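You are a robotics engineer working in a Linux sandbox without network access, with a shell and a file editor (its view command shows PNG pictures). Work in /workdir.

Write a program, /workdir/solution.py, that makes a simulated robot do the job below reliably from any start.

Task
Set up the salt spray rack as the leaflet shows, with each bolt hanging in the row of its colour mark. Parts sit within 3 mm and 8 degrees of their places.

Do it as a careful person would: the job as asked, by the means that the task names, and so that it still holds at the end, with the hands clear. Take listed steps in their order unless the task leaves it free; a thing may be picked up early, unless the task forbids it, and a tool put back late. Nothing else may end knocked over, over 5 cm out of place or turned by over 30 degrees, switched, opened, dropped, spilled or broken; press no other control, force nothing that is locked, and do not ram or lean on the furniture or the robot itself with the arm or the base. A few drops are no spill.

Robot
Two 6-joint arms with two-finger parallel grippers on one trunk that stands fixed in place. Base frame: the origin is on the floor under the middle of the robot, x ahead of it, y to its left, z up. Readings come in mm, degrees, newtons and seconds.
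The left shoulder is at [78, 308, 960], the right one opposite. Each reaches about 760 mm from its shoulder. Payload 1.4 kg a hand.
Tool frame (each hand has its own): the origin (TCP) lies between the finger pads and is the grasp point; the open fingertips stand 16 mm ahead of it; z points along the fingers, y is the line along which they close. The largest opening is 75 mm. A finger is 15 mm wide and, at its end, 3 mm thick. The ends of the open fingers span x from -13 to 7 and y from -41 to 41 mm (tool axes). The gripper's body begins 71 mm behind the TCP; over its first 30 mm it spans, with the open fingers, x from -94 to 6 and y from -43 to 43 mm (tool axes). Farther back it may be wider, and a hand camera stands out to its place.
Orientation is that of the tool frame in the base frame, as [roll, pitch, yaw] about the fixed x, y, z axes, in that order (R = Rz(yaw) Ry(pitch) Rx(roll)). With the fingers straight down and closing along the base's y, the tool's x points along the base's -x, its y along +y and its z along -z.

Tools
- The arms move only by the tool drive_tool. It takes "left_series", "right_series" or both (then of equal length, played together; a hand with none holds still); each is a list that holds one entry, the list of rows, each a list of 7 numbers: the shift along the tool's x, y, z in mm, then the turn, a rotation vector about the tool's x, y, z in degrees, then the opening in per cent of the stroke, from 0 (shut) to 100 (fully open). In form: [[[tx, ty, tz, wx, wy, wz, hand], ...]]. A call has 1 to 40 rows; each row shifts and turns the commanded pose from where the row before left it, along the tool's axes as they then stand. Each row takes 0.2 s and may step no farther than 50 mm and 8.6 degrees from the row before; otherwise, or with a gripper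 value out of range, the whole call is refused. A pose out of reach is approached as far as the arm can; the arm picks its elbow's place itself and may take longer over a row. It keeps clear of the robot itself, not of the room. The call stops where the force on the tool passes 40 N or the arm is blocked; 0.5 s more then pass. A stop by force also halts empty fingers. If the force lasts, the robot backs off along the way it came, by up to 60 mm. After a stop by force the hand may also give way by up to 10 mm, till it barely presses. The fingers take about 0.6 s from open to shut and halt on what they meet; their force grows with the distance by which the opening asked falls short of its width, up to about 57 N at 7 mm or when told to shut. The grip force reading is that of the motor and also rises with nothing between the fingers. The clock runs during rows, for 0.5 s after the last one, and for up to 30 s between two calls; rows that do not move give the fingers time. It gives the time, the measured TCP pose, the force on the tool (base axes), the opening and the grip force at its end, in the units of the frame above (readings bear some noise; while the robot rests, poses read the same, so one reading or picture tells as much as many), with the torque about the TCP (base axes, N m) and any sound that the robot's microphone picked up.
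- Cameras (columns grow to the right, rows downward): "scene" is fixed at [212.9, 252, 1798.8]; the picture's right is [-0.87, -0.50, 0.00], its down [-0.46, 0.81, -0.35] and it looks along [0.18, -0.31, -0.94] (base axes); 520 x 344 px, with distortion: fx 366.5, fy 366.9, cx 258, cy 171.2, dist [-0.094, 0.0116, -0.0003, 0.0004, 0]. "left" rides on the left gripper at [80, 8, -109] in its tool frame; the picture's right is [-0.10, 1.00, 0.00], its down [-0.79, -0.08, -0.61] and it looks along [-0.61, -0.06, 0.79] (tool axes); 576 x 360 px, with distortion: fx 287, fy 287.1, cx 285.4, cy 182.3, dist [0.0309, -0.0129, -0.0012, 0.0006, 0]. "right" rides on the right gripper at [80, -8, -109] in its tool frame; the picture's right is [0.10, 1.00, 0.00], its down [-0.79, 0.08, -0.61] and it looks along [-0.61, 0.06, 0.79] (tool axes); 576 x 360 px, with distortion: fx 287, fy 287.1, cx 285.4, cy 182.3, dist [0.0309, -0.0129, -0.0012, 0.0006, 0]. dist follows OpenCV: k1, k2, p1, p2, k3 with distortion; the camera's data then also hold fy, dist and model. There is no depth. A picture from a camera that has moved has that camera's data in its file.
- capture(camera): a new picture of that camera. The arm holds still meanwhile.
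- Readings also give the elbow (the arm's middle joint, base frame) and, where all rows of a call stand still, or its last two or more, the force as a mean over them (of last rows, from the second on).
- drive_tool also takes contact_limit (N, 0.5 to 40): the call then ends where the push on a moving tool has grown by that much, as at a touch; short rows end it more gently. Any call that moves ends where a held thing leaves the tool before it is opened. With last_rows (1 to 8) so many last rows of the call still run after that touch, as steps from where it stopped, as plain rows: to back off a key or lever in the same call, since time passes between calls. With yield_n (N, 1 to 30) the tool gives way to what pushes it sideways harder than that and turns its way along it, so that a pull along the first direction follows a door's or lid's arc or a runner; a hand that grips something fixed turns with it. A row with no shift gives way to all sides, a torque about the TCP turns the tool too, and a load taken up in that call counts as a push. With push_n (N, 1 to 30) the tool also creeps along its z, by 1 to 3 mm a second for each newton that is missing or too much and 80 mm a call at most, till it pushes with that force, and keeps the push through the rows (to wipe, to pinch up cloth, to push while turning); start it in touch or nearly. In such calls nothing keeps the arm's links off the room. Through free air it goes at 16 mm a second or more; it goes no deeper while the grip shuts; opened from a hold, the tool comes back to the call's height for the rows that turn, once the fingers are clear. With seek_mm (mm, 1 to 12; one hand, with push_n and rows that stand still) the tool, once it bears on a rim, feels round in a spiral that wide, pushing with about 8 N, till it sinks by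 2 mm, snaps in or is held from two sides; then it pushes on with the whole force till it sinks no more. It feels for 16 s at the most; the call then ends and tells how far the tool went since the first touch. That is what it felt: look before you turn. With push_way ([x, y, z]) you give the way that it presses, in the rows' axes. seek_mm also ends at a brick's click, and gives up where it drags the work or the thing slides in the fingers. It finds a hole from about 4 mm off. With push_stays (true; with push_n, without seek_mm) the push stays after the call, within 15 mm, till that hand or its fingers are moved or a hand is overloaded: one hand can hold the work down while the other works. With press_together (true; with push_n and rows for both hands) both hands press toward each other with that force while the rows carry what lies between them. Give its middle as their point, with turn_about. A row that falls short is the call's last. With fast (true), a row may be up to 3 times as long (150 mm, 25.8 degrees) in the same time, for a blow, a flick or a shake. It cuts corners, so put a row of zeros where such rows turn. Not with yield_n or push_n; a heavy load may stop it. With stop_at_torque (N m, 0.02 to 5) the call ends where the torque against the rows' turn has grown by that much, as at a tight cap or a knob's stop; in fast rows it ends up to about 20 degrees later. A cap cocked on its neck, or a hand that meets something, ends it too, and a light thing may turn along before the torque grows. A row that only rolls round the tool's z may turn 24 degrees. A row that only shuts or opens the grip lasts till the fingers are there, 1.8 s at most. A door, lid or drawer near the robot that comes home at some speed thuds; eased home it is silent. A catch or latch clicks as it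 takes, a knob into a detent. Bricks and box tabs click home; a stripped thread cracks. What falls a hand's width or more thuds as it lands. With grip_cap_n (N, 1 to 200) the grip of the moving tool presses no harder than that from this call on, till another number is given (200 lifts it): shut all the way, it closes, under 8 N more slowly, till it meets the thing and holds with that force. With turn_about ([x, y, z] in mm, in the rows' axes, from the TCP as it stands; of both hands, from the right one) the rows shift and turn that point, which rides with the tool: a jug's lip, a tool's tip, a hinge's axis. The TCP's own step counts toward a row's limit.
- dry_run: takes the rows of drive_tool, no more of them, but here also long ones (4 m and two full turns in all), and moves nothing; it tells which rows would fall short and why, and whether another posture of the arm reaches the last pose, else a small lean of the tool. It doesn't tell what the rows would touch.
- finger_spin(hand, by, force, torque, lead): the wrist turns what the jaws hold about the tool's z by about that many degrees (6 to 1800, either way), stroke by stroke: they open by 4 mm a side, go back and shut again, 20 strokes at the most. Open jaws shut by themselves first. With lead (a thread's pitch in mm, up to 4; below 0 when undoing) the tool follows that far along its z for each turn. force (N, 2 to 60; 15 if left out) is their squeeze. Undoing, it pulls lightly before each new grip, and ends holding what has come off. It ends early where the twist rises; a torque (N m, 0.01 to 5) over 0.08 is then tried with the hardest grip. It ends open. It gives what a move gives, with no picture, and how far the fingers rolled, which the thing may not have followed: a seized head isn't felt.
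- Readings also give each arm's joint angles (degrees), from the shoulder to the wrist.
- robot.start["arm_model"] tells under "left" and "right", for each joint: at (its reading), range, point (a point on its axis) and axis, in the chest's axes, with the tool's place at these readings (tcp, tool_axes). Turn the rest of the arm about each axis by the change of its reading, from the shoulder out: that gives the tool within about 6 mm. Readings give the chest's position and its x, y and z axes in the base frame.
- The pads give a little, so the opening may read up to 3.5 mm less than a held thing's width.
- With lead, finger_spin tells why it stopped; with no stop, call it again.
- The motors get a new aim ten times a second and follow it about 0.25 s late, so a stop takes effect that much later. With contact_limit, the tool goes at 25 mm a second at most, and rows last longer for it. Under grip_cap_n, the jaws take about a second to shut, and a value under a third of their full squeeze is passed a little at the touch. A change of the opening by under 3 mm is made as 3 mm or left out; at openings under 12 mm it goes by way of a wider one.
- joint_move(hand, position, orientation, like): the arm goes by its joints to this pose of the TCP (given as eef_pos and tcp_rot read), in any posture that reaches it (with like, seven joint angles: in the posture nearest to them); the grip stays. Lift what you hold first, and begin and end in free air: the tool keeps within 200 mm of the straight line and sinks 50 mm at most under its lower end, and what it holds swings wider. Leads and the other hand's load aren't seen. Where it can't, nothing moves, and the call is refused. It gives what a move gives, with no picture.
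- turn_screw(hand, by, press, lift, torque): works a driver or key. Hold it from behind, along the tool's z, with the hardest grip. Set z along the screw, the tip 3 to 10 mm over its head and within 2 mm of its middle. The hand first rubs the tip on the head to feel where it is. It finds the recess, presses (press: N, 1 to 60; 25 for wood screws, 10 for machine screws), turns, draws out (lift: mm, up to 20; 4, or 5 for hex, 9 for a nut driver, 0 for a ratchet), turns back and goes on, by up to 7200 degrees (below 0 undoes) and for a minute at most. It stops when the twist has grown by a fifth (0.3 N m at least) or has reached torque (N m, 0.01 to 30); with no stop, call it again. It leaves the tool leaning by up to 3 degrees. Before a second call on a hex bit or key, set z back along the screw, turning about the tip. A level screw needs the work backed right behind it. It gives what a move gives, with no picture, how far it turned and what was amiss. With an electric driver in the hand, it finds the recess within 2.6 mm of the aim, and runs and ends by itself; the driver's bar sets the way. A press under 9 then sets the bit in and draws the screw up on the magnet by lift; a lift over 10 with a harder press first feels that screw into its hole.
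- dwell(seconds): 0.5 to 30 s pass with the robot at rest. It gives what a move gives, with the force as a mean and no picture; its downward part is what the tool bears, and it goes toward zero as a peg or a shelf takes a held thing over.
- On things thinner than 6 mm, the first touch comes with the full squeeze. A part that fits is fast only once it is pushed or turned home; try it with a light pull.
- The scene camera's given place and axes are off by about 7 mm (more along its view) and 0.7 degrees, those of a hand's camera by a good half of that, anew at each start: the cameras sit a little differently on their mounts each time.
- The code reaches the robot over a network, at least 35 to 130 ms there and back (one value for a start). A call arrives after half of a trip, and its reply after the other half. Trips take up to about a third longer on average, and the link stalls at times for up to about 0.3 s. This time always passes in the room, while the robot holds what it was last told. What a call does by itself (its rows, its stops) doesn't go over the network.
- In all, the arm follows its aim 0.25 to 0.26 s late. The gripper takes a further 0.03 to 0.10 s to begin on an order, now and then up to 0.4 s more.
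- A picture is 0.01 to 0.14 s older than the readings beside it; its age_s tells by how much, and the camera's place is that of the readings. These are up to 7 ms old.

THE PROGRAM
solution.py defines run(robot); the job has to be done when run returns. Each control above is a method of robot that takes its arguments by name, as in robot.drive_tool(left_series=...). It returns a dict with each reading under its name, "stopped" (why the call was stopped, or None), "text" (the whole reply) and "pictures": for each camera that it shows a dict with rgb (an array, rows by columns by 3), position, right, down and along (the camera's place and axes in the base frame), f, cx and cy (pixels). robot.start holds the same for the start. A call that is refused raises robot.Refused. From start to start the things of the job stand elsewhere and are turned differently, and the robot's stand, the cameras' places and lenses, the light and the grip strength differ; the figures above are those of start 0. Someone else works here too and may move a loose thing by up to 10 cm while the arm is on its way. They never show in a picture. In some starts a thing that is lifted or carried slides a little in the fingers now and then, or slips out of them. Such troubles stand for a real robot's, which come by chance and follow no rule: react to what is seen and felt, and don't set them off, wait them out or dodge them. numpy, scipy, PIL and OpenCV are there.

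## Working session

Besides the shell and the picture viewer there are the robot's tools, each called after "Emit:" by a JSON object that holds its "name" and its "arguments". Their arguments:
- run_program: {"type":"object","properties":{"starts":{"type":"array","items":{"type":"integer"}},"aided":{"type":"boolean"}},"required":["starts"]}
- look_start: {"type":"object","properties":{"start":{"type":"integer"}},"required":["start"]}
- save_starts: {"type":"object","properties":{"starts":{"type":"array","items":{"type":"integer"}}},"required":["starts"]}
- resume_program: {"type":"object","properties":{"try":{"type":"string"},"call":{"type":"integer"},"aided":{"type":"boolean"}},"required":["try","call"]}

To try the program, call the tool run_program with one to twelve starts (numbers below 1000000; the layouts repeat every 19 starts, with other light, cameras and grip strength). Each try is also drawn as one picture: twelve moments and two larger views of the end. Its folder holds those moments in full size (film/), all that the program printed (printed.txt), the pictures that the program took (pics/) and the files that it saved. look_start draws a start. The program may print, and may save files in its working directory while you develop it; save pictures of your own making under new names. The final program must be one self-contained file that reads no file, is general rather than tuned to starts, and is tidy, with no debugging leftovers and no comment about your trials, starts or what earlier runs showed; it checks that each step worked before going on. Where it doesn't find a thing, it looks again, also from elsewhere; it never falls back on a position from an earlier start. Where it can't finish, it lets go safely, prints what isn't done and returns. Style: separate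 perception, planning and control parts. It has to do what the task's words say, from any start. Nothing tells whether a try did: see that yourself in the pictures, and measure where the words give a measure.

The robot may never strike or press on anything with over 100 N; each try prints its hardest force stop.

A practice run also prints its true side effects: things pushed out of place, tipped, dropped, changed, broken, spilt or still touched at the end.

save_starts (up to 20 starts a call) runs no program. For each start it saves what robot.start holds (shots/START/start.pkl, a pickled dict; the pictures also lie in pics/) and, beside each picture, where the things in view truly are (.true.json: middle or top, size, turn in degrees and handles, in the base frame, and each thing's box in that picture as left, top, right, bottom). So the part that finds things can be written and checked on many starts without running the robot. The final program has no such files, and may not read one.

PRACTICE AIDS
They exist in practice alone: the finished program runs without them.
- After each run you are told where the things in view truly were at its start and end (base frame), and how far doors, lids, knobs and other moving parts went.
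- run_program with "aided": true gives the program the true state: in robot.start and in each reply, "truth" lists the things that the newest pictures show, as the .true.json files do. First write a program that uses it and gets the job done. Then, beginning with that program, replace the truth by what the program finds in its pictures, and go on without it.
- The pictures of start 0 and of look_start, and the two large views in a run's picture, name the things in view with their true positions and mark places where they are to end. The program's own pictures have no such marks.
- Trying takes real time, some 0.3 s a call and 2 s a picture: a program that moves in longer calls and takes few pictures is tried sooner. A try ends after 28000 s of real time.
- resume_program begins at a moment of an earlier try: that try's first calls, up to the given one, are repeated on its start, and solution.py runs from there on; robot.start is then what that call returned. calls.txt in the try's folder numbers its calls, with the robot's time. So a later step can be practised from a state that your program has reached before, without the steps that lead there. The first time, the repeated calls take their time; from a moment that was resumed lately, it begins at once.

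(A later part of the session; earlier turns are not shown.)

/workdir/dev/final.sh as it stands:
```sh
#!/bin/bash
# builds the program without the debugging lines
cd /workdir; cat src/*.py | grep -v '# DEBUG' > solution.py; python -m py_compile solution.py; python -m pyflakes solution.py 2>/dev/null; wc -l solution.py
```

Emit:
{"name": "run_program", "arguments": {"starts": [127,148,149,150,151,163]}}

```text
start 127: the program ran to its end; ended at 1622 s after 865 calls; force stops 0; side effects: fograck tube on the floor; picture: runs/034_start127/film.png
truly, at the start (base frame, mm): plated sample nut middle [369.0, -170.0, 759.0], turned 29.0 degrees; plated sample nut middle [600.0, -308.0, 754.0], turned -138.0 degrees; rack post middle [380.0, 315.0, 792.0], turned -90.0 degrees; rack post middle [380.0, 263.0, 792.0], turned -90.0 degrees; rack post middle [380.0, 211.0, 792.0], turned -90.0 degrees; rack post middle [380.0, 159.0, 792.0], turned -90.0 degrees; rack deck middle [510.0, 240.0, 775.0], turned -90.0 degrees; zinc sample bolt middle [384.0, -252.0, 782.0], turned -39.0 degrees; zinc sample bolt middle [343.0, -314.0, 782.0], turned 106.0 degrees; yellow sample bolt middle [385.0, -456.0, 770.0], turned -116.0 degrees; yellow sample bolt middle [570.0, -204.0, 782.0], turned 159.0 degrees; black sample bolt middle [601.0, -136.0, 770.0], turned -142.0 degrees; black sample bolt middle [292.0, -321.0, 770.0], turned 177.0 degrees; fog collector tube middle [313.0, -443.0, 782.0], turned -28.0 degrees; fog collector funnel middle [385.0, -395.0, 778.0], turned -90.0 degrees; salt spray rack base middle [460.0, -35.0, 770.0], turned -90.0 degrees
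truly, at the end (base frame, mm): plated sample nut middle [425.0, -108.0, 775.0], turned 30.0 degrees; plated sample nut middle [425.0, -153.0, 775.0], turned -149.0 degrees; rack post middle [417.0, -62.0, 796.0], turned -134.0 degrees; rack post middle [416.0, 88.0, 796.0], turned -120.0 degrees; rack post middle [505.0, 88.0, 796.0], turned -106.0 degrees; rack deck middle [461.0, 13.0, 839.0], turned -90.0 degrees; zinc sample bolt middle [426.0, 58.0, 812.0], turned -30.0 degrees; zinc sample bolt middle [494.0, 58.0, 812.0], turned -146.0 degrees; yellow sample bolt middle [427.0, 14.0, 812.0], turned -91.0 degrees; yellow sample bolt middle [495.0, 13.0, 812.0], turned 150.0 degrees; black sample bolt middle [495.0, -32.0, 812.0], turned -91.0 degrees; black sample bolt middle [426.0, -32.0, 812.0], turned -92.0 degrees; fog collector funnel middle [385.0, -395.0, 778.0], turned -101.0 degrees; orange cloth middle [579.0, -532.0, 761.0], its own corners [[646.0, -505.0, 757.0], [626.0, -617.0, 762.0], [633.0, -561.0, 792.0], [542.0, -446.0, 741.0]], 22% lying open
Trouble with a zinc bolt: FORCED DROP at row 11 of 14, [481.  47. 900.]
Trouble with a zinc bolt: FORCED DROP at row 3 of 8, [476.  34. 903.]
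Trouble with the collector tube: FORCED DROP at row 6 of 16, [ 409. -327.  916.]
Trouble with the collector tube: the tube has moved
Trouble with the collector tube: the tube is not where it was
Trouble with the collector tube: the tube has moved
Trouble with the collector tube: the tube has moved
Giving up: Trouble('too many tries for the collector tube')
Traceback (most recent call last):
  File "solution.py", line 2422, in run
    self.build()
    ~~~~~~~~~~^^
  File "solution.py", line 2410, in build
    raise Trouble(f'too many tries for {step.name}')
<run_path>.Trouble: too many tries for the collector tube

Not done: the collector tube
Not done: the funnel
The rack is not finished.

start 148: the program ran to its end; ended at 1610 s after 946 calls; force stops 0; side effects: none; picture: runs/034_start148/film.png
truly, at the start (base frame, mm): plated sample nut middle [424.0, -411.0, 759.0], turned 91.0 degrees; plated sample nut middle [313.0, -450.0, 747.0], turned -19.0 degrees; rack post middle [280.0, 315.0, 792.0], turned -90.0 degrees; rack post middle [280.0, 263.0, 792.0], turned -90.0 degrees; rack post middle [280.0, 211.0, 792.0], turned -90.0 degrees; rack post middle [280.0, 159.0, 792.0], turned -90.0 degrees; rack deck middle [410.0, 240.0, 775.0], turned -90.0 degrees; zinc sample bolt middle [267.0, -175.0, 782.0], turned -90.0 degrees; zinc sample bolt middle [528.0, -169.0, 770.0], turned -129.0 degrees; yellow sample bolt middle [404.0, -212.0, 782.0], turned 89.0 degrees; yellow sample bolt middle [211.0, -439.0, 770.0], turned -86.0 degrees; black sample bolt middle [529.0, -326.0, 750.0], turned 32.0 degrees; black sample bolt middle [194.0, -211.0, 750.0], turned -122.0 degrees; fog collector tube middle [194.0, -140.0, 782.0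], turned -9.0 degrees; fog collector funnel middle [216.0, -316.0, 764.0], turned 176.0 degrees; salt spray rack base middle [360.0, -35.0, 770.0], turned -90.0 degrees
truly, at the end (base frame, mm): plated sample nut middle [326.0, -109.0, 775.0], turned -151.0 degrees; plated sample nut middle [324.0, -153.0, 775.0], turned 30.0 degrees; rack post middle [317.0, -63.0, 796.0], turned -150.0 degrees; rack post middle [317.0, 87.0, 796.0], turned -121.0 degrees; rack post middle [405.0, -63.0, 796.0], turned -106.0 degrees; rack deck middle [362.0, 12.0, 839.0], turned -90.0 degrees; zinc sample bolt middle [328.0, 57.0, 812.0], turned -29.0 degrees; zinc sample bolt middle [396.0, 57.0, 812.0], turned -89.0 degrees; yellow sample bolt middle [396.0, 13.0, 812.0], turned 90.0 degrees; yellow sample bolt middle [328.0, 13.0, 812.0], turned -90.0 degrees; black sample bolt middle [396.0, -33.0, 812.0], turned 149.0 degrees; black sample bolt middle [328.0, -32.0, 812.0], turned -150.0 degrees; fog collector tube middle [389.0, -132.0, 799.0], turned 20.0 degrees; fog collector funnel middle [388.0, -131.0, 854.0], turned -107.0 degrees; orange cloth middle [479.0, -532.0, 761.0], its own corners [[546.0, -505.0, 757.0], [526.0, -617.0, 762.0], [533.0, -561.0, 792.0], [442.0, -446.0, 741.0]], 22% lying open
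Trouble with a zinc bolt: FORCED DROP at row 9 of 11, [338.  38. 894.]
Trouble with a zinc bolt: the bolt does not go into its place
Trouble with a zinc bolt: FORCED DROP at row 7 of 13, [366. -42. 921.]
Trouble with a black bolt: FORCED DROP at row 20 of 24, [ 345. -536.  818.]
Trouble with a black bolt: the bolt does not go into its place
While setting the bolt aside: the bolt does not go into its place
While setting the bolt aside: the bolt does not show where it was set down
Trouble with a black bolt: the bolt does not go into its place
Trouble with the collector tube: FORCED DROP at row 10 of 12, [ 406. -148.  835.]
The rack is set up.

start 149: the program ran to its end; ended at 669 s after 402 calls; force stops 0; side effects: none; picture: runs/034_start149/film.png
truly, at the start (base frame, mm): plated sample nut middle [371.0, -352.0, 754.0], turned 17.0 degrees; plated sample nut middle [390.0, -85.0, 759.0], turned -147.0 degrees; rack post middle [430.0, 365.0, 792.0], turned -90.0 degrees; rack post middle [430.0, 313.0, 792.0], turned -90.0 degrees; rack post middle [430.0, 261.0, 792.0], turned -90.0 degrees; rack post middle [430.0, 209.0, 792.0], turned -90.0 degrees; rack deck middle [560.0, 290.0, 775.0], turned -90.0 degrees; zinc sample bolt middle [359.0, -245.0, 770.0], turned -166.0 degrees; yellow sample bolt middle [668.0, -85.0, 770.0], turned -122.0 degrees; yellow sample bolt middle [621.0, -344.0, 782.0], turned -155.0 degrees; black sample bolt middle [619.0, -244.0, 782.0], turned 100.0 degrees; black sample bolt middle [409.0, -152.0, 782.0], turned 2.0 degrees; fog collector tube middle [697.0, -292.0, 756.0], turned -91.0 degrees; fog collector funnel middle [469.0, -424.0, 764.0], turned 166.0 degrees; salt spray rack base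 middle [510.0, 15.0, 770.0], turned -90.0 degrees; salt spray rack work board middle [510.0, 15.0, 761.0], turned -90.0 degrees
truly, at the end (base frame, mm): plated sample nut middle [474.0, -104.0, 775.0], turned -29.0 degrees; plated sample nut middle [475.0, -59.0, 775.0], turned 90.0 degrees; rack post middle [554.0, 137.0, 796.0], turned -120.0 degrees; rack post middle [466.0, 137.0, 796.0], turned -105.0 degrees; rack post middle [467.0, -13.0, 796.0], turned -120.0 degrees; rack deck middle [511.0, 62.0, 839.0], turned -90.0 degrees; zinc sample bolt middle [664.0, -16.0, 750.0], turned 147.0 degrees; zinc sample bolt middle [544.0, 107.0, 812.0], turned 30.0 degrees; yellow sample bolt middle [531.0, -310.0, 782.0], turned -170.0 degrees; yellow sample bolt middle [621.0, -344.0, 782.0], turned -155.0 degrees; black sample bolt middle [619.0, -244.0, 782.0], turned 100.0 degrees; black sample bolt middle [409.0, -152.0, 782.0], turned 2.0 degrees; fog collector tube middle [697.0, -292.0, 756.0], turned -91.0 degrees; fog collector funnel middle [469.0, -424.0, 764.0], turned 166.0 degrees
Trouble with a zinc bolt: FORCED DROP at row 9 of 16, [525.  -9. 920.]
Trouble with a zinc bolt: FORCED DROP at row 6 of 12, [622.  15. 889.]
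Trouble with a zinc bolt: there is no way to grip a zinc bolt
Trouble with a zinc bolt: there is no way to grip a zinc bolt
Trouble with a zinc bolt: there is no way to grip a zinc bolt
Trouble with a zinc bolt: there is no way to grip a zinc bolt
Trouble with a zinc bolt: there is no way to grip a zinc bolt
Trouble with a zinc bolt: there is no way to grip a zinc bolt
Trouble with a zinc bolt: there is no way to grip a zinc bolt
Trouble with a zinc bolt: there is no way to grip a zinc bolt
Trouble with a zinc bolt: there is no way to grip a zinc bolt
Trouble with a zinc bolt: there is no way to grip a zinc bolt
Trouble with a zinc bolt: there is no way to grip a zinc bolt
Trouble with a zinc bolt: there is no way to grip a zinc bolt
Giving up: Trouble('too many tries for a zinc bolt')
Traceback (most recent call last):
  File "solution.py", line 2422, in run
    self.build()
    ~~~~~~~~~~^^
  File "solution.py", line 2410, in build
    raise Trouble(f'too many tries for {step.name}')
<run_path>.Trouble: too many tries for a zinc bolt

Not done: a zinc bolt
Not done: a yellow bolt
Not done: a yellow bolt
Not done: a black bolt
Not done: a black bolt
Not done: the collector tube
Not done: the funnel
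The rack is not finished.

start 150: the program ran to its end; ended at 1308 s after 589 calls; force stops 0; side effects: fograck bolt zinc0 on the floor; picture: runs/034_start150/film.png
truly, at the start (base frame, mm): plated sample nut middle [603.0, -161.0, 759.0], turned -115.0 degrees; plated sample nut middle [651.0, -251.0, 753.0], turned -1.0 degrees; rack post middle [430.0, 315.0, 792.0], turned -90.0 degrees; rack post middle [430.0, 263.0, 792.0], turned -90.0 degrees; rack post middle [430.0, 211.0, 792.0], turned -90.0 degrees; rack post middle [430.0, 159.0, 792.0], turned -90.0 degrees; rack deck middle [560.0, 240.0, 775.0], turned -90.0 degrees; zinc sample bolt middle [345.0, -174.0, 770.0], turned -171.0 degrees; zinc sample bolt middle [468.0, -268.0, 782.0], turned -164.0 degrees; yellow sample bolt middle [682.0, -151.0, 770.0], turned -2.0 degrees; yellow sample bolt middle [449.0, -474.0, 770.0], turned 113.0 degrees; black sample bolt middle [392.0, -140.0, 782.0], turned -81.0 degrees; black sample bolt middle [342.0, -376.0, 770.0], turned 31.0 degrees; fog collector tube middle [669.0, -324.0, 782.0], turned -133.0 degrees; fog collector funnel middle [348.0, -263.0, 764.0], turned 71.0 degrees; salt spray rack work board middle [510.0, -35.0, 761.0], turned -90.0 degrees
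truly, at the end (base frame, mm): plated sample nut middle [474.0, -109.0, 775.0], turned -151.0 degrees; rack post middle [466.0, -63.0, 796.0], turned -136.0 degrees; rack post middle [466.0, 87.0, 796.0], turned -120.0 degrees; rack post middle [554.0, 87.0, 796.0], turned -106.0 degrees; rack post middle [554.0, -63.0, 796.0], turned -120.0 degrees; rack deck middle [510.0, 11.0, 839.0], turned -90.0 degrees; zinc sample bolt middle [544.0, 56.0, 812.0], turned -89.0 degrees; yellow sample bolt middle [682.0, -151.0, 770.0], turned -2.0 degrees; yellow sample bolt middle [449.0, -474.0, 770.0], turned 113.0 degrees; black sample bolt middle [392.0, -140.0, 782.0], turned -81.0 degrees; black sample bolt middle [342.0, -376.0, 770.0], turned 31.0 degrees; fog collector tube middle [669.0, -324.0, 782.0], turned -133.0 degrees; fog collector funnel middle [348.0, -263.0, 764.0], turned 71.0 degrees
Trouble with a zinc bolt: FORCED DROP at row 12 of 14, [530.  53. 897.]
Trouble with a zinc bolt: a move was stopped: stopped in row 1 (left hand): the held thing left the tool; the commanded pose is now the measured one
Trouble with a zinc bolt: FORCED DROP at row 28 of 30, [464.  55. 897.]
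Giving up: Trouble('too many tries for a zinc bolt')
Traceback (most recent call last):
  File "solution.py", line 2422, in run
    self.build()
    ~~~~~~~~~~^^
  File "solution.py", line 2410, in build
    raise Trouble(f'too many tries for {step.name}')
<run_path>.Trouble: too many tries for a zinc bolt

Not done: a zinc bolt
Not done: a yellow bolt
Not done: a yellow bolt
Not done: a black bolt
Not done: a black bolt
Not done: the collector tube
Not done: the funnel
The rack is not finished.

start 151: the program ran to its end; ended at 1233 s after 730 calls; force stops 0; side effects: none; picture: runs/034_start151/film.png
truly, at the start (base frame, mm): plated sample nut middle [362.0, -297.0, 759.0], turned 77.0 degrees; plated sample nut middle [594.0, -377.0, 747.0], turned 162.0 degrees; rack post middle [330.0, 265.0, 792.0], turned -90.0 degrees; rack post middle [330.0, 213.0, 792.0], turned -90.0 degrees; rack post middle [330.0, 161.0, 792.0], turned -90.0 degrees; rack post middle [330.0, 109.0, 792.0], turned -90.0 degrees; rack deck middle [460.0, 190.0, 775.0], turned -90.0 degrees; zinc sample bolt middle [237.0, -230.0, 770.0], turned 30.0 degrees; zinc sample bolt middle [519.0, -278.0, 782.0], turned 159.0 degrees; yellow sample bolt middle [494.0, -435.0, 782.0], turned 107.0 degrees; yellow sample bolt middle [255.0, -336.0, 770.0], turned 31.0 degrees; black sample bolt middle [610.0, -345.0, 750.0], turned 102.0 degrees; black sample bolt middle [584.0, -428.0, 770.0], turned 83.0 degrees; fog collector tube middle [241.0, -458.0, 782.0], turned 31.0 degrees; fog collector funnel middle [335.0, -445.0, 778.0], turned -90.0 degrees; salt spray rack base middle [410.0, -85.0, 770.0], turned -90.0 degrees
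truly, at the end (base frame, mm): plated sample nut middle [375.0, -159.0, 775.0], turned 90.0 degrees; plated sample nut middle [375.0, -203.0, 775.0], turned 93.0 degrees; rack post middle [367.0, 37.0, 796.0], turned -121.0 degrees; rack post middle [366.0, -113.0, 796.0], turned -135.0 degrees; rack post middle [455.0, 37.0, 796.0], turned -91.0 degrees; rack post middle [454.0, -113.0, 796.0], turned -120.0 degrees; rack deck middle [410.0, -38.0, 839.0], turned -90.0 degrees; zinc sample bolt middle [376.0, 7.0, 812.0], turned 148.0 degrees; zinc sample bolt middle [445.0, 7.0, 812.0], turned -92.0 degrees; yellow sample bolt middle [444.0, -39.0, 812.0], turned 151.0 degrees; yellow sample bolt middle [376.0, -38.0, 812.0], turned 149.0 degrees; black sample bolt middle [376.0, -83.0, 812.0], turned 91.0 degrees; black sample bolt middle [444.0, -83.0, 812.0], turned 90.0 degrees; fog collector tube middle [439.0, -183.0, 799.0], turned -164.0 degrees; fog collector funnel middle [440.0, -183.0, 854.0], turned -50.0 degrees; orange cloth middle [529.0, -582.0, 761.0], its own corners [[596.0, -555.0, 757.0], [576.0, -667.0, 762.0], [583.0, -611.0, 792.0], [492.0, -496.0, 741.0]], 22% lying open
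Trouble with a zinc bolt: FORCED DROP at row 8 of 12, [470.  -9. 895.]
Trouble with a zinc bolt: FORCED DROP at row 7 of 14, [383. -91. 934.]
Trouble with a zinc bolt: FORCED DROP at row 12 of 14, [451.  24. 896.]
Trouble with a zinc bolt: the hand does not fit where the bolt is to go
Trouble with a yellow bolt: a move was stopped: stopped in row 4 (right hand): the held thing left the tool; the commanded pose is now the measured one
Trouble with a yellow bolt: the bolt does not go into its place
Trouble with the collector tube: FORCED DROP at row 12 of 16, [ 450. -161.  880.]
Trouble with the funnel: FORCED DROP at row 8 of 12, [ 451. -201.  891.]
The rack is set up.

start 163: the program ran to its end; ended at 823 s after 503 calls; force stops 0; side effects: none; picture: runs/034_start163/film.png
truly, at the start (base frame, mm): plated sample nut middle [435.0, -345.0, 759.0], turned 171.0 degrees; plated sample nut middle [637.0, -446.0, 747.0], turned 28.0 degrees; rack post middle [380.0, 265.0, 792.0], turned -90.0 degrees; rack post middle [380.0, 213.0, 792.0], turned -90.0 degrees; rack post middle [380.0, 161.0, 792.0], turned -90.0 degrees; rack post middle [380.0, 109.0, 792.0], turned -90.0 degrees; rack deck middle [510.0, 190.0, 775.0], turned -90.0 degrees; zinc sample bolt middle [324.0, -511.0, 770.0], turned -49.0 degrees; zinc sample bolt middle [370.0, -196.0, 782.0], turned 144.0 degrees; yellow sample bolt middle [627.0, -226.0, 750.0], turned 56.0 degrees; yellow sample bolt middle [297.0, -195.0, 770.0], turned -123.0 degrees; black sample bolt middle [447.0, -440.0, 782.0], turned -10.0 degrees; black sample bolt middle [634.0, -306.0, 750.0], turned -60.0 degrees; fog collector tube middle [294.0, -265.0, 782.0], turned -160.0 degrees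; fog collector funnel middle [331.0, -410.0, 776.0], turned 171.0 degrees; salt spray rack work board middle [460.0, -85.0, 761.0], turned -90.0 degrees
truly, at the end (base frame, mm): plated sample nut middle [425.0, -159.0, 775.0], turned -91.0 degrees; plated sample nut middle [424.0, -204.0, 775.0], turned 28.0 degrees; rack post middle [416.0, 36.0, 796.0], turned -120.0 degrees; rack post middle [504.0, 36.0, 796.0], turned -106.0 degrees; rack post middle [416.0, -114.0, 796.0], turned -120.0 degrees; rack post middle [504.0, -113.0, 796.0], turned -121.0 degrees; rack deck middle [460.0, -39.0, 839.0], turned -90.0 degrees; zinc sample bolt middle [426.0, 6.0, 812.0], turned 29.0 degrees; zinc sample bolt middle [494.0, 6.0, 812.0], turned 150.0 degrees; yellow sample bolt middle [426.0, -39.0, 812.0], turned 88.0 degrees; yellow sample bolt middle [494.0, -40.0, 812.0], turned 149.0 degrees; black sample bolt middle [494.0, -84.0, 812.0], turned 30.0 degrees; black sample bolt middle [426.0, -84.0, 812.0], turned -30.0 degrees; fog collector tube middle [489.0, -183.0, 799.0], turned -161.0 degrees; fog collector funnel middle [490.0, -183.0, 854.0], turned -159.0 degrees; orange cloth middle [579.0, -582.0, 761.0], its own corners [[646.0, -555.0, 757.0], [626.0, -667.0, 762.0], [633.0, -611.0, 792.0], [542.0, -496.0, 741.0]], 22% lying open
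Trouble with a yellow bolt: FORCED DROP at row 7 of 30, [ 374. -504.  874.]
Trouble with a yellow bolt: FORCED DROP at row 4 of 31, [ 378. -587.  899.]
Trouble with a yellow bolt: FORCED DROP at row 23 of 31, [ 421. -118.  939.]
Trouble with the collector tube: FORCED DROP at row 5 of 12, [ 411. -223.  921.]
The rack is set up.
```

```bash
cd /workdir; grep -A400 "FORCED DROP at row 6 of 16" runs/034_start127/log.txt | grep -E "STEP|found|lost|Trouble|While|hop|abandon|placed|search|refit tube|look" | head -75 | cut -c1-170; echo; grep -A400 "FORCED DROP at row 6 of 12" runs/034_start149/log.txt | grep -E "STEP|found|lost|Trouble|While|hop|abandon|placed|search" | head -16 | cut -c1-170
```

```text
Trouble with the collector tube: FORCED DROP at row 6 of 16, [ 409. -327.  916.]
    abandon True 0.08652667088830492 0 [ 408.79 -327.23  915.6 ]
STEP the collector tube (28.0, -98.0, 757.0) try 2
  search [ 408.79 -327.23  794.56] 105.0
    look 204 r t 949.0 0.63 608 [-0.65  0.48 -0.11  0.01  0.11 -0.07]
    look 205 r t 951.1 0.62 400 [ 0.59  0.54 -0.    0.08 -0.14  0.02]
    look 206 r t 954.3 0.62 1093 [ 0.18 -0.25  0.27 -0.13 -0.04 -0.  ]
    look 207 r t 957.0 0.65 465 [-0.06  0.04 -0.52 -0.01  0.03 -0.08]
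    look 208 r t 959.2 0.7 361 [-0.34  0.41 -0.18  0.01  0.06  0.06]
    refit tube 0.09 419 [ 2.14  0.31  0.35 -0.44  3.56 -1.52]
    refit tube 0.07 127 [-0.01 -0.15 -0.28  0.76  0.37  0.06]
    refit tube 0.12 362 [ 0.94 -0.25 -0.18  3.95 -0.32  0.23]
STEP the collector tube (28.0, -98.0, 757.0) try 3
  search [ 520. -464.  755.] 30.0
    look 209 r t 979.4 0.66 141 [-0.3   0.5   0.11  0.07  0.11  0.07]
    look 210 r t 982.7 0.62 150 [-0.21 -0.04  0.02 -0.    0.03  0.04]
    look 211 r t 984.8 0.7 387 [ 0.2  -0.27  0.19  0.   -0.06  0.  ]
    look 212 r t 987.1 0.74 212 [ 0.25 -0.34  0.05 -0.06 -0.03  0.02]
    look 213 r t 989.2 0.33 267 [0. 0. 0. 0. 0. 0.]
    refit tube 0.07 108 [ 2.    1.12 -0.56 -1.51  3.23 -0.79]
STEP the collector tube (28.0, -98.0, 757.0) try 4
    look 214 l t 1007.0 0.59 952 [-0.52 -0.18  0.11  0.11  0.02 -0.02]
    look 215 l t 1009.4 0.6 266 [-0.28 -0.54 -0.02 -0.19  0.04 -0.08]
    look 216 l t 1012.1 0.62 1058 [ 0.83 -0.51  0.22 -0.06 -0.28  0.07]
    look 217 l t 1014.4 0.62 857 [-0.44 -0.24 -0.21 -0.02  0.07 -0.15]
    look 218 l t 1017.6 0.53 312 [-0.14 -0.11 -0.24 -0.03  0.09  0.01]
    look 219 l t 1022.9 0.59 555 [-0.31 -0.78 -0.14 -0.1   0.02 -0.01]
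    look 220 r t 1029.8 0.62 817 [-0.6  -0.49 -0.01 -0.09  0.11  0.03]
    look 221 r t 1032.7 0.63 974 [-0.05  0.7  -0.5   0.09  0.07  0.09]
    look 222 r t 1035.0 0.63 1096 [-0.23  0.14 -0.15  0.05  0.1   0.  ]
    look 223 r t 1037.3 0.65 689 [ 0.39 -0.7   0.55 -0.17 -0.09 -0.08]
    look 224 r t 1039.8 0.63 1007 [ 1.03  0.17 -0.56  0.04 -0.14 -0.05]
    look 225 r t 1043.0 0.58 640 [-0.37 -0.26 -0.16 -0.1   0.06 -0.02]
    look 226 r t 1046.8 0.65 557 [ 0.18  0.49  0.03  0.04 -0.07  0.09]
    look 227 r t 1049.1 0.6 1219 [ 0.04  0.01 -0.66 -0.04  0.09  0.07]
    look 228 r t 1051.4 0.63 506 [ 0.56 -0.35 -0.96 -0.03 -0.   -0.06]
    look 229 r t 1054.7 0.63 149 [-0.13 -1.05  0.09 -0.08 -0.03 -0.05]
    refit tube 0.1 586 [ 0.86 -1.47  2.19  0.36  0.56 -0.17]
    refit tube 0.1 572 [-0.37 -0.56  0.79 -1.62  3.24 -0.47]
    refit tube 0.14 548 [-0.15 -0.58  1.73 -2.82 -2.86 -2.42]
STEP the collector tube (28.0, -98.0, 757.0) try 5
  search [ 440. -492.  755.] 30.0
    look 230 r t 1083.0 0.61 226 [-0.35 -0.11  0.11  0.03  0.05 -0.1 ]
    look 231 r t 1086.1 0.6 824 [ 0.54  0.1   0.08 -0.03 -0.14 -0.13]
    look 232 r t 1088.7 0.77 272 [-0.09 -0.22 -0.04 -0.04  0.03  0.09]
    look 233 r t 1090.5 0.73 339 [ 0.3  -0.38  0.46  0.   -0.09 -0.09]
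    look 234 r t 1093.3 0.62 772 [ 0.35  0.76 -0.22  0.04  0.02  0.11]
    refit tube 0.1 266 [-1.59 -0.6  -0.92  0.19 -1.36  0.37]
    refit tube 0.36 77 [-0.25 -0.45 -0.23  0.79 -1.98  0.  ]
    refit tube 0.13 151 [ 0.46 -0.68 -0.66  1.91  0.6   0.26]
STEP the collector tube (28.0, -98.0, 757.0) try 6
  search [ 524. -460.  755.] 30.0
    look 235 r t 1111.5 0.62 808 [-0.2  -0.24  0.03 -0.03  0.08 -0.08]
    look 236 r t 1113.7 0.66 345 [-0.35 -0.23 -0.11  0.05  0.03 -0.01]
    look 237 r t 1115.8 0.58 184 [-0.26  0.23  0.17 -0.    0.04  0.02]
    look 238 r t 1118.5 0.65 147 [-0.59 -0.1   0.1   0.    0.11 -0.01]
    look 239 r t 1122.0 0.64 649 [ 0.01 -0.15  0.55 -0.11 -0.01  0.02]
    refit tube 0.08 227 [-1.1  -0.18 -0.48 -2.56 -0.71 -0.85]
    refit tube 0.22 141 [ 0.65 -1.12 -0.08  1.18  0.39 -0.01]
    refit tube 0.09 103 [-0.38 -0.22 -0.23  0.09  0.33 -0.06]
STEP the collector tube (28.0, -98.0, 757.0) try 7
  search [ 408.79 -327.23  794.56] 105.0
    look 240 r t 1134.9 0.63 741 [ 0.24 -0.09  0.12 -0.05 -0.03 -0.01]
    look 241 r t 1138.1 0.71 555 [-0.57 -0.32  0.19 -0.06  0.09 -0.02]
    look 242 r t 1140.5 0.69 585 [ 0.13 -0.17 -0.11 -0.07  0.03  0.01]
    look 243 r t 1144.2 0.58 390 [ 0.59 -0.62 -0.64 -0.17 -0.1  -0.02]
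    look 244 r t 1146.4 0.68 505 [-0.35  0.5   0.11  0.07  0.08 -0.01]
    refit tube 0.1 396 [ 1.3   0.88  0.43 -0.38 -0.64  0.38]
    refit tube 0.2 161 [ 0.15 -0.11  1.03 -0.71 -0.8  -0.83]
    refit tube 0.12 309 [ 0.25 -0.22  1.97 -2.11  3.18 -0.25]
STEP the collector tube (28.0, -98.0, 757.0) try 8
  search [ 436. -492.  755.] 30.0
    look 245 r t 1162.0 0.71 329 [ 0.21  0.18 -0.06  0.04 -0.02  0.02]
    look 246 r t 1163.9 0.74 333 [-0.08 -0.32 -0.23 -0.01  0.02 -0.05]
    look 247 r t 1167.0 0.55 252 [ 0.44  0.12  0.28 -0.01 -0.16 -0.06]

Trouble with a zinc bolt: FORCED DROP at row 6 of 12, [622.  15. 889.]
    abandon True 0.05680374612659923 0 [621.96  15.37 888.86]
STEP a zinc bolt (34, 92.0, 781.7) try 5
  search [621.96  15.37 788.13] 105.0
  found bolt zinc [674.93  -2.36 750.89] [0.6  0.8  0.09]
STEP a zinc bolt (34, 92.0, 781.7) try 6
  hop 76.7 take 30.2 direct 1004.0 arm -1 width 60.0 at 30.0 tilt 16 skew 12 (array([ 393., -501.,  748.]), array([-0.7 , -0.7 ,  0.09]))
    placed [2.56 1.49]
STEP a zinc bolt (34, 92.0, 781.7) try 7
  hop 17.5 take 12.0 direct 17.5 arm -1 width 27.7 at 55.0 tilt 31 skew 0 goal
    placed [0.55 1.82]
STEP a zinc bolt (-34, 92.0, 781.7) try 1
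  hop 22.9 take 6.9 direct 1006.9 arm -1 width 24.0 at 55.0 tilt 50 skew 0 (array([ 538., -301.,  752.]), array([0., 0., 1.]))
    placed [ 0.94 17.83]
STEP a zinc bolt (-34, 92.0, 781.7) try 2
Trouble with a zinc bolt: there is no way to grip a zinc bolt
```

```bash
cd /workdir && bash dev/final.sh && python dev/unused.py; awk 'length>120' solution.py; wc -l solution.py; diff solution.py old/final_034.py && echo same; grep -n -i "debug\|DROP" solution.py | head -20
```

```text
2418 solution.py
2418 solution.py
same
273:UPPER_ARM, FOREARM, FOREARM_DROP, WRIST, HAND, HAND_ASIDE = 264., 245., 60., 74., 166.3, 44.
355:        wrist = (elbow + out * (FOREARM * np.cos(rise) - FOREARM_DROP * np.sin(rise))
356:                 + UP * (FOREARM * np.sin(rise) + FOREARM_DROP * np.cos(rise)))
380:                (span ** 2 + UPPER_ARM ** 2 - FOREARM ** 2 - FOREARM_DROP ** 2) / (2 * span * UPPER_ARM))
382:                - np.arctan2(FOREARM_DROP, FOREARM))
534:    falls: (tilt, poise) such that it drops into the poise when let go at the tilt; reversible: its ends are alike;
980:        fits += [fitted(grip.shifted(-drop * UP), near) for drop in (3, 5.5, 8, 11)]
1724:def drop_places(world, relief, part, foot):
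2015:    def has_dropped(self):
2022:        if self.has_dropped():
2088:        opening = (self.width if self.has_dropped() else arm.opening) + RELEASE_PLAY + 2
2191:            options = drop_places(world, relief, part, foot)
2197:            if self.has_dropped() or cost >= CROWDED or len(tried) > 4:
```

Emit:
{"name": "run_program", "arguments": {"starts": [219,220,221,222,223,224]}}

```text
start 219: the program ran to its end; ended at 793 s after 484 calls; force stops 0; side effects: none; picture: runs/035_start219/film.png
truly, at the start (base frame, mm): plated sample nut middle [313.0, -402.0, 752.0], turned 92.0 degrees; plated sample nut middle [312.0, -144.0, 747.0], turned 66.0 degrees; rack post middle [380.0, 315.0, 792.0], turned -90.0 degrees; rack post middle [380.0, 263.0, 792.0], turned -90.0 degrees; rack post middle [380.0, 211.0, 792.0], turned -90.0 degrees; rack post middle [380.0, 159.0, 792.0], turned -90.0 degrees; rack deck middle [510.0, 240.0, 775.0], turned -90.0 degrees; zinc sample bolt middle [322.0, -327.0, 770.0], turned 102.0 degrees; zinc sample bolt middle [307.0, -282.0, 770.0], turned 22.0 degrees; yellow sample bolt middle [437.0, -213.0, 782.0], turned 57.0 degrees; yellow sample bolt middle [338.0, -457.0, 770.0], turned 84.0 degrees; black sample bolt middle [413.0, -472.0, 770.0], turned 154.0 degrees; black sample bolt middle [610.0, -189.0, 770.0], turned 77.0 degrees; fog collector tube middle [368.0, -188.0, 794.0], turned -19.0 degrees; fog collector funnel middle [604.0, -297.0, 764.0], turned -172.0 degrees; salt spray rack base middle [460.0, -35.0, 770.0], turned -90.0 degrees
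truly, at the end (base frame, mm): plated sample nut middle [425.0, -155.0, 775.0], turned -150.0 degrees; plated sample nut middle [426.0, -109.0, 775.0], turned -90.0 degrees; rack post middle [417.0, -63.0, 796.0], turned -135.0 degrees; rack post middle [417.0, 86.0, 796.0], turned -105.0 degrees; rack post middle [505.0, 86.0, 796.0], turned -106.0 degrees; rack deck middle [461.0, 12.0, 839.0], turned -90.0 degrees; zinc sample bolt middle [427.0, 56.0, 812.0], turned -145.0 degrees; zinc sample bolt middle [495.0, 57.0, 812.0], turned 31.0 degrees; yellow sample bolt middle [495.0, 12.0, 812.0], turned 31.0 degrees; yellow sample bolt middle [426.0, 11.0, 812.0], turned 89.0 degrees; black sample bolt middle [495.0, -33.0, 812.0], turned -91.0 degrees; black sample bolt middle [427.0, -34.0, 812.0], turned 149.0 degrees; fog collector tube middle [489.0, -133.0, 799.0], turned -19.0 degrees; fog collector funnel middle [490.0, -133.0, 854.0], turned -159.0 degrees; orange cloth middle [579.0, -532.0, 761.0], its own corners [[646.0, -505.0, 757.0], [626.0, -617.0, 762.0], [633.0, -561.0, 792.0], [542.0, -446.0, 741.0]], 22% lying open
Trouble with a nut: the nut does not go into its place
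Trouble with a nut: the nut is not where it was
The rack is set up.

start 220: the program ran to its end; ended at 638 s after 381 calls; force stops 0; side effects: none; picture: runs/035_start220/film.png
truly, at the start (base frame, mm): plated sample nut middle [435.0, -345.0, 759.0], turned 171.0 degrees; plated sample nut middle [637.0, -446.0, 747.0], turned 28.0 degrees; rack post middle [380.0, 265.0, 792.0], turned -90.0 degrees; rack post middle [380.0, 213.0, 792.0], turned -90.0 degrees; rack post middle [380.0, 161.0, 792.0], turned -90.0 degrees; rack post middle [380.0, 109.0, 792.0], turned -90.0 degrees; rack deck middle [510.0, 190.0, 775.0], turned -90.0 degrees; zinc sample bolt middle [324.0, -511.0, 770.0], turned -49.0 degrees; zinc sample bolt middle [370.0, -196.0, 782.0], turned 144.0 degrees; yellow sample bolt middle [627.0, -226.0, 750.0], turned 56.0 degrees; yellow sample bolt middle [297.0, -195.0, 770.0], turned -123.0 degrees; black sample bolt middle [447.0, -440.0, 782.0], turned -10.0 degrees; black sample bolt middle [634.0, -306.0, 750.0], turned -60.0 degrees; fog collector tube middle [294.0, -265.0, 782.0], turned -160.0 degrees; fog collector funnel middle [331.0, -410.0, 776.0], turned 171.0 degrees; salt spray rack base middle [460.0, -85.0, 770.0], turned -90.0 degrees
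truly, at the end (base frame, mm): plated sample nut middle [425.0, -159.0, 775.0], turned -90.0 degrees; plated sample nut middle [425.0, -204.0, 775.0], turned 30.0 degrees; rack post middle [416.0, 37.0, 796.0], turned -120.0 degrees; rack post middle [504.0, 37.0, 796.0], turned -105.0 degrees; rack post middle [416.0, -113.0, 796.0], turned -120.0 degrees; rack post middle [505.0, -113.0, 796.0], turned -121.0 degrees; rack deck middle [460.0, -38.0, 839.0], turned -90.0 degrees; zinc sample bolt middle [425.0, 7.0, 812.0], turned 31.0 degrees; zinc sample bolt middle [494.0, 8.0, 812.0], turned 150.0 degrees; yellow sample bolt middle [427.0, -38.0, 812.0], turned 149.0 degrees; yellow sample bolt middle [495.0, -38.0, 812.0], turned 148.0 degrees; black sample bolt middle [494.0, -83.0, 812.0], turned 30.0 degrees; black sample bolt middle [427.0, -83.0, 812.0], turned -30.0 degrees; fog collector tube middle [488.0, -183.0, 799.0], turned -161.0 degrees; fog collector funnel middle [489.0, -184.0, 854.0], turned -158.0 degrees; orange cloth middle [579.0, -582.0, 761.0], its own corners [[646.0, -555.0, 757.0], [626.0, -667.0, 762.0], [633.0, -611.0, 792.0], [542.0, -496.0, 741.0]], 22% lying open
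The rack is set up.

start 221: the program ran to its end; ended at 618 s after 369 calls; force stops 0; side effects: none; picture: runs/035_start221/film.png
truly, at the start (base frame, mm): plated sample nut middle [606.0, -191.0, 759.0], turned -9.0 degrees; plated sample nut middle [450.0, -485.0, 747.0], turned 82.0 degrees; rack post middle [430.0, 315.0, 792.0], turned -90.0 degrees; rack post middle [430.0, 263.0, 792.0], turned -90.0 degrees; rack post middle [430.0, 211.0, 792.0], turned -90.0 degrees; rack post middle [430.0, 159.0, 792.0], turned -90.0 degrees; rack deck middle [560.0, 240.0, 775.0], turned -90.0 degrees; zinc sample bolt middle [661.0, -197.0, 770.0], turned 12.0 degrees; zinc sample bolt middle [564.0, -401.0, 782.0], turned 95.0 degrees; yellow sample bolt middle [342.0, -315.0, 770.0], turned 0.0 degrees; yellow sample bolt middle [697.0, -424.0, 750.0], turned 94.0 degrees; black sample bolt middle [360.0, -447.0, 770.0], turned -165.0 degrees; black sample bolt middle [456.0, -257.0, 782.0], turned -177.0 degrees; fog collector tube middle [388.0, -287.0, 794.0], turned -118.0 degrees; fog collector funnel middle [345.0, -195.0, 764.0], turned -67.0 degrees; salt spray rack base middle [510.0, -35.0, 770.0], turned -90.0 degrees
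truly, at the end (base frame, mm): plated sample nut middle [474.0, -154.0, 775.0], turned 29.0 degrees; plated sample nut middle [475.0, -109.0, 775.0], turned 151.0 degrees; rack post middle [467.0, -63.0, 796.0], turned -136.0 degrees; rack post middle [466.0, 87.0, 796.0], turned -121.0 degrees; rack post middle [554.0, 87.0, 796.0], turned -105.0 degrees; rack post middle [555.0, -63.0, 796.0], turned -105.0 degrees; rack deck middle [511.0, 11.0, 839.0], turned -90.0 degrees; zinc sample bolt middle [476.0, 56.0, 812.0], turned 90.0 degrees; zinc sample bolt middle [544.0, 56.0, 812.0], turned 150.0 degrees; yellow sample bolt middle [545.0, 11.0, 812.0], turned -30.0 degrees; yellow sample bolt middle [477.0, 11.0, 812.0], turned 147.0 degrees; black sample bolt middle [545.0, -34.0, 812.0], turned -89.0 degrees; black sample bolt middle [477.0, -34.0, 812.0], turned 152.0 degrees; fog collector tube middle [538.0, -133.0, 799.0], turned -101.0 degrees; fog collector funnel middle [539.0, -134.0, 854.0], turned -92.0 degrees
Trouble with the funnel: the funnel is not where it was
The rack is set up.

start 222: the program ran to its end; ended at 658 s after 392 calls; force stops 0; side effects: none; picture: runs/035_start222/film.png
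truly, at the start (base frame, mm): plated sample nut middle [369.0, -170.0, 759.0], turned 29.0 degrees; plated sample nut middle [600.0, -308.0, 754.0], turned -138.0 degrees; rack post middle [380.0, 315.0, 792.0], turned -90.0 degrees; rack post middle [380.0, 263.0, 792.0], turned -90.0 degrees; rack post middle [380.0, 211.0, 792.0], turned -90.0 degrees; rack post middle [380.0, 159.0, 792.0], turned -90.0 degrees; rack deck middle [510.0, 240.0, 775.0], turned -90.0 degrees; zinc sample bolt middle [384.0, -252.0, 782.0], turned -39.0 degrees; zinc sample bolt middle [343.0, -314.0, 782.0], turned 106.0 degrees; yellow sample bolt middle [385.0, -456.0, 770.0], turned -116.0 degrees; yellow sample bolt middle [570.0, -204.0, 782.0], turned 159.0 degrees; black sample bolt middle [601.0, -136.0, 770.0], turned -142.0 degrees; black sample bolt middle [292.0, -321.0, 770.0], turned 177.0 degrees; fog collector tube middle [313.0, -443.0, 782.0], turned -28.0 degrees; fog collector funnel middle [385.0, -395.0, 778.0], turned -90.0 degrees; salt spray rack base middle [460.0, -35.0, 770.0], turned -90.0 degrees
truly, at the end (base frame, mm): plated sample nut middle [425.0, -109.0, 775.0], turned 31.0 degrees; plated sample nut middle [424.0, -154.0, 775.0], turned -148.0 degrees; rack post middle [417.0, -63.0, 796.0], turned -136.0 degrees; rack post middle [417.0, 87.0, 796.0], turned -122.0 degrees; rack post middle [504.0, 87.0, 796.0], turned -106.0 degrees; rack post middle [505.0, -63.0, 796.0], turned -120.0 degrees; rack deck middle [461.0, 12.0, 839.0], turned -90.0 degrees; zinc sample bolt middle [495.0, 58.0, 812.0], turned 31.0 degrees; zinc sample bolt middle [426.0, 57.0, 812.0], turned 150.0 degrees; yellow sample bolt middle [427.0, 12.0, 812.0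], turned -90.0 degrees; yellow sample bolt middle [494.0, 13.0, 812.0], turned 149.0 degrees; black sample bolt middle [427.0, -33.0, 812.0], turned 90.0 degrees; black sample bolt middle [495.0, -32.0, 812.0], turned -90.0 degrees; fog collector tube middle [489.0, -133.0, 799.0], turned 16.0 degrees; fog collector funnel middle [488.0, -133.0, 854.0], turned -61.0 degrees; orange cloth middle [579.0, -532.0, 761.0], its own corners [[646.0, -505.0, 757.0], [626.0, -617.0, 762.0], [633.0, -561.0, 792.0], [542.0, -446.0, 741.0]], 22% lying open
Trouble with a black bolt: a move was stopped: stopped in row 5 (right hand): the held thing left the tool; the commanded pose is now the measured one
The rack is set up.

start 223: the program ran to its end; ended at 709 s after 417 calls; force stops 0; side effects: none; picture: runs/035_start223/film.png
truly, at the start (base frame, mm): plated sample nut middle [466.0, -228.0, 759.0], turned -84.0 degrees; plated sample nut middle [366.0, -379.0, 747.0], turned -42.0 degrees; rack post middle [430.0, 315.0, 792.0], turned -90.0 degrees; rack post middle [430.0, 263.0, 792.0], turned -90.0 degrees; rack post middle [430.0, 211.0, 792.0], turned -90.0 degrees; rack post middle [430.0, 159.0, 792.0], turned -90.0 degrees; rack deck middle [560.0, 240.0, 775.0], turned -90.0 degrees; zinc sample bolt middle [362.0, -264.0, 751.0], turned -24.0 degrees; zinc sample bolt middle [489.0, -304.0, 782.0], turned 143.0 degrees; yellow sample bolt middle [662.0, -164.0, 770.0], turned -85.0 degrees; yellow sample bolt middle [568.0, -390.0, 782.0], turned -95.0 degrees; black sample bolt middle [478.0, -508.0, 750.0], turned 14.0 degrees; black sample bolt middle [356.0, -349.0, 751.0], turned -38.0 degrees; fog collector tube middle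 [683.0, -226.0, 779.0], turned 75.0 degrees; fog collector funnel middle [667.0, -381.0, 764.0], turned -91.0 degrees; orange cloth middle [629.0, -532.0, 761.0], its own corners [[696.0, -505.0, 757.0], [676.0, -617.0, 762.0], [683.0, -561.0, 792.0], [592.0, -446.0, 741.0]], 22% lying open
truly, at the end (base frame, mm): plated sample nut middle [474.0, -109.0, 775.0], turned -90.0 degrees; plated sample nut middle [475.0, -154.0, 775.0], turned -29.0 degrees; rack post middle [466.0, -64.0, 796.0], turned -137.0 degrees; rack post middle [466.0, 87.0, 796.0], turned -121.0 degrees; rack post middle [554.0, 87.0, 796.0], turned -106.0 degrees; rack post middle [554.0, -64.0, 796.0], turned -105.0 degrees; rack deck middle [510.0, 11.0, 839.0], turned -90.0 degrees; zinc sample bolt middle [475.0, 56.0, 812.0], turned 89.0 degrees; zinc sample bolt middle [543.0, 57.0, 812.0], turned -146.0 degrees; yellow sample bolt middle [476.0, 10.0, 812.0], turned -29.0 degrees; yellow sample bolt middle [543.0, 11.0, 812.0], turned -89.0 degrees; black sample bolt middle [476.0, -35.0, 812.0], turned 90.0 degrees; black sample bolt middle [544.0, -34.0, 812.0], turned 90.0 degrees; fog collector tube middle [538.0, -133.0, 799.0], turned 83.0 degrees; fog collector funnel middle [537.0, -133.0, 854.0], turned -91.0 degrees
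Trouble with a zinc bolt: the bolt has moved
The rack is set up.

start 224: the program ran to its end; ended at 591 s after 336 calls; force stops 0; side effects: none; picture: runs/035_start224/film.png
truly, at the start (base frame, mm): plated sample nut middle [424.0, -411.0, 759.0], turned 91.0 degrees; plated sample nut middle [313.0, -450.0, 747.0], turned -19.0 degrees; rack post middle [280.0, 315.0, 792.0], turned -90.0 degrees; rack post middle [280.0, 263.0, 792.0], turned -90.0 degrees; rack post middle [280.0, 211.0, 792.0], turned -90.0 degrees; rack post middle [280.0, 159.0, 792.0], turned -90.0 degrees; rack deck middle [410.0, 240.0, 775.0], turned -90.0 degrees; zinc sample bolt middle [267.0, -175.0, 782.0], turned -90.0 degrees; zinc sample bolt middle [528.0, -169.0, 770.0], turned -129.0 degrees; yellow sample bolt middle [404.0, -212.0, 782.0], turned 89.0 degrees; yellow sample bolt middle [211.0, -439.0, 770.0], turned -86.0 degrees; black sample bolt middle [529.0, -326.0, 750.0], turned 32.0 degrees; black sample bolt middle [194.0, -211.0, 750.0], turned -122.0 degrees; fog collector tube middle [194.0, -140.0, 782.0], turned -9.0 degrees; fog collector funnel middle [216.0, -316.0, 764.0], turned 176.0 degrees; salt spray rack base middle [360.0, -35.0, 770.0], turned -90.0 degrees
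truly, at the end (base frame, mm): plated sample nut middle [325.0, -109.0, 775.0], turned -150.0 degrees; plated sample nut middle [325.0, -155.0, 775.0], turned 91.0 degrees; rack post middle [316.0, 86.0, 796.0], turned -136.0 degrees; rack post middle [317.0, -64.0, 796.0], turned -135.0 degrees; rack post middle [404.0, 87.0, 796.0], turned -92.0 degrees; rack post middle [404.0, -63.0, 796.0], turned -104.0 degrees; rack deck middle [360.0, 11.0, 839.0], turned -90.0 degrees; zinc sample bolt middle [327.0, 57.0, 812.0], turned -90.0 degrees; zinc sample bolt middle [394.0, 56.0, 812.0], turned -86.0 degrees; yellow sample bolt middle [394.0, 11.0, 812.0], turned 91.0 degrees; yellow sample bolt middle [327.0, 12.0, 812.0], turned -91.0 degrees; black sample bolt middle [395.0, -34.0, 812.0], turned 90.0 degrees; black sample bolt middle [327.0, -34.0, 812.0], turned -151.0 degrees; fog collector tube middle [389.0, -134.0, 799.0], turned 22.0 degrees; fog collector funnel middle [389.0, -134.0, 854.0], turned -109.0 degrees; orange cloth middle [479.0, -532.0, 761.0], its own corners [[546.0, -505.0, 757.0], [526.0, -617.0, 762.0], [533.0, -561.0, 792.0], [441.0, -446.0, 741.0]], 22% lying open
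The rack is set up.
```

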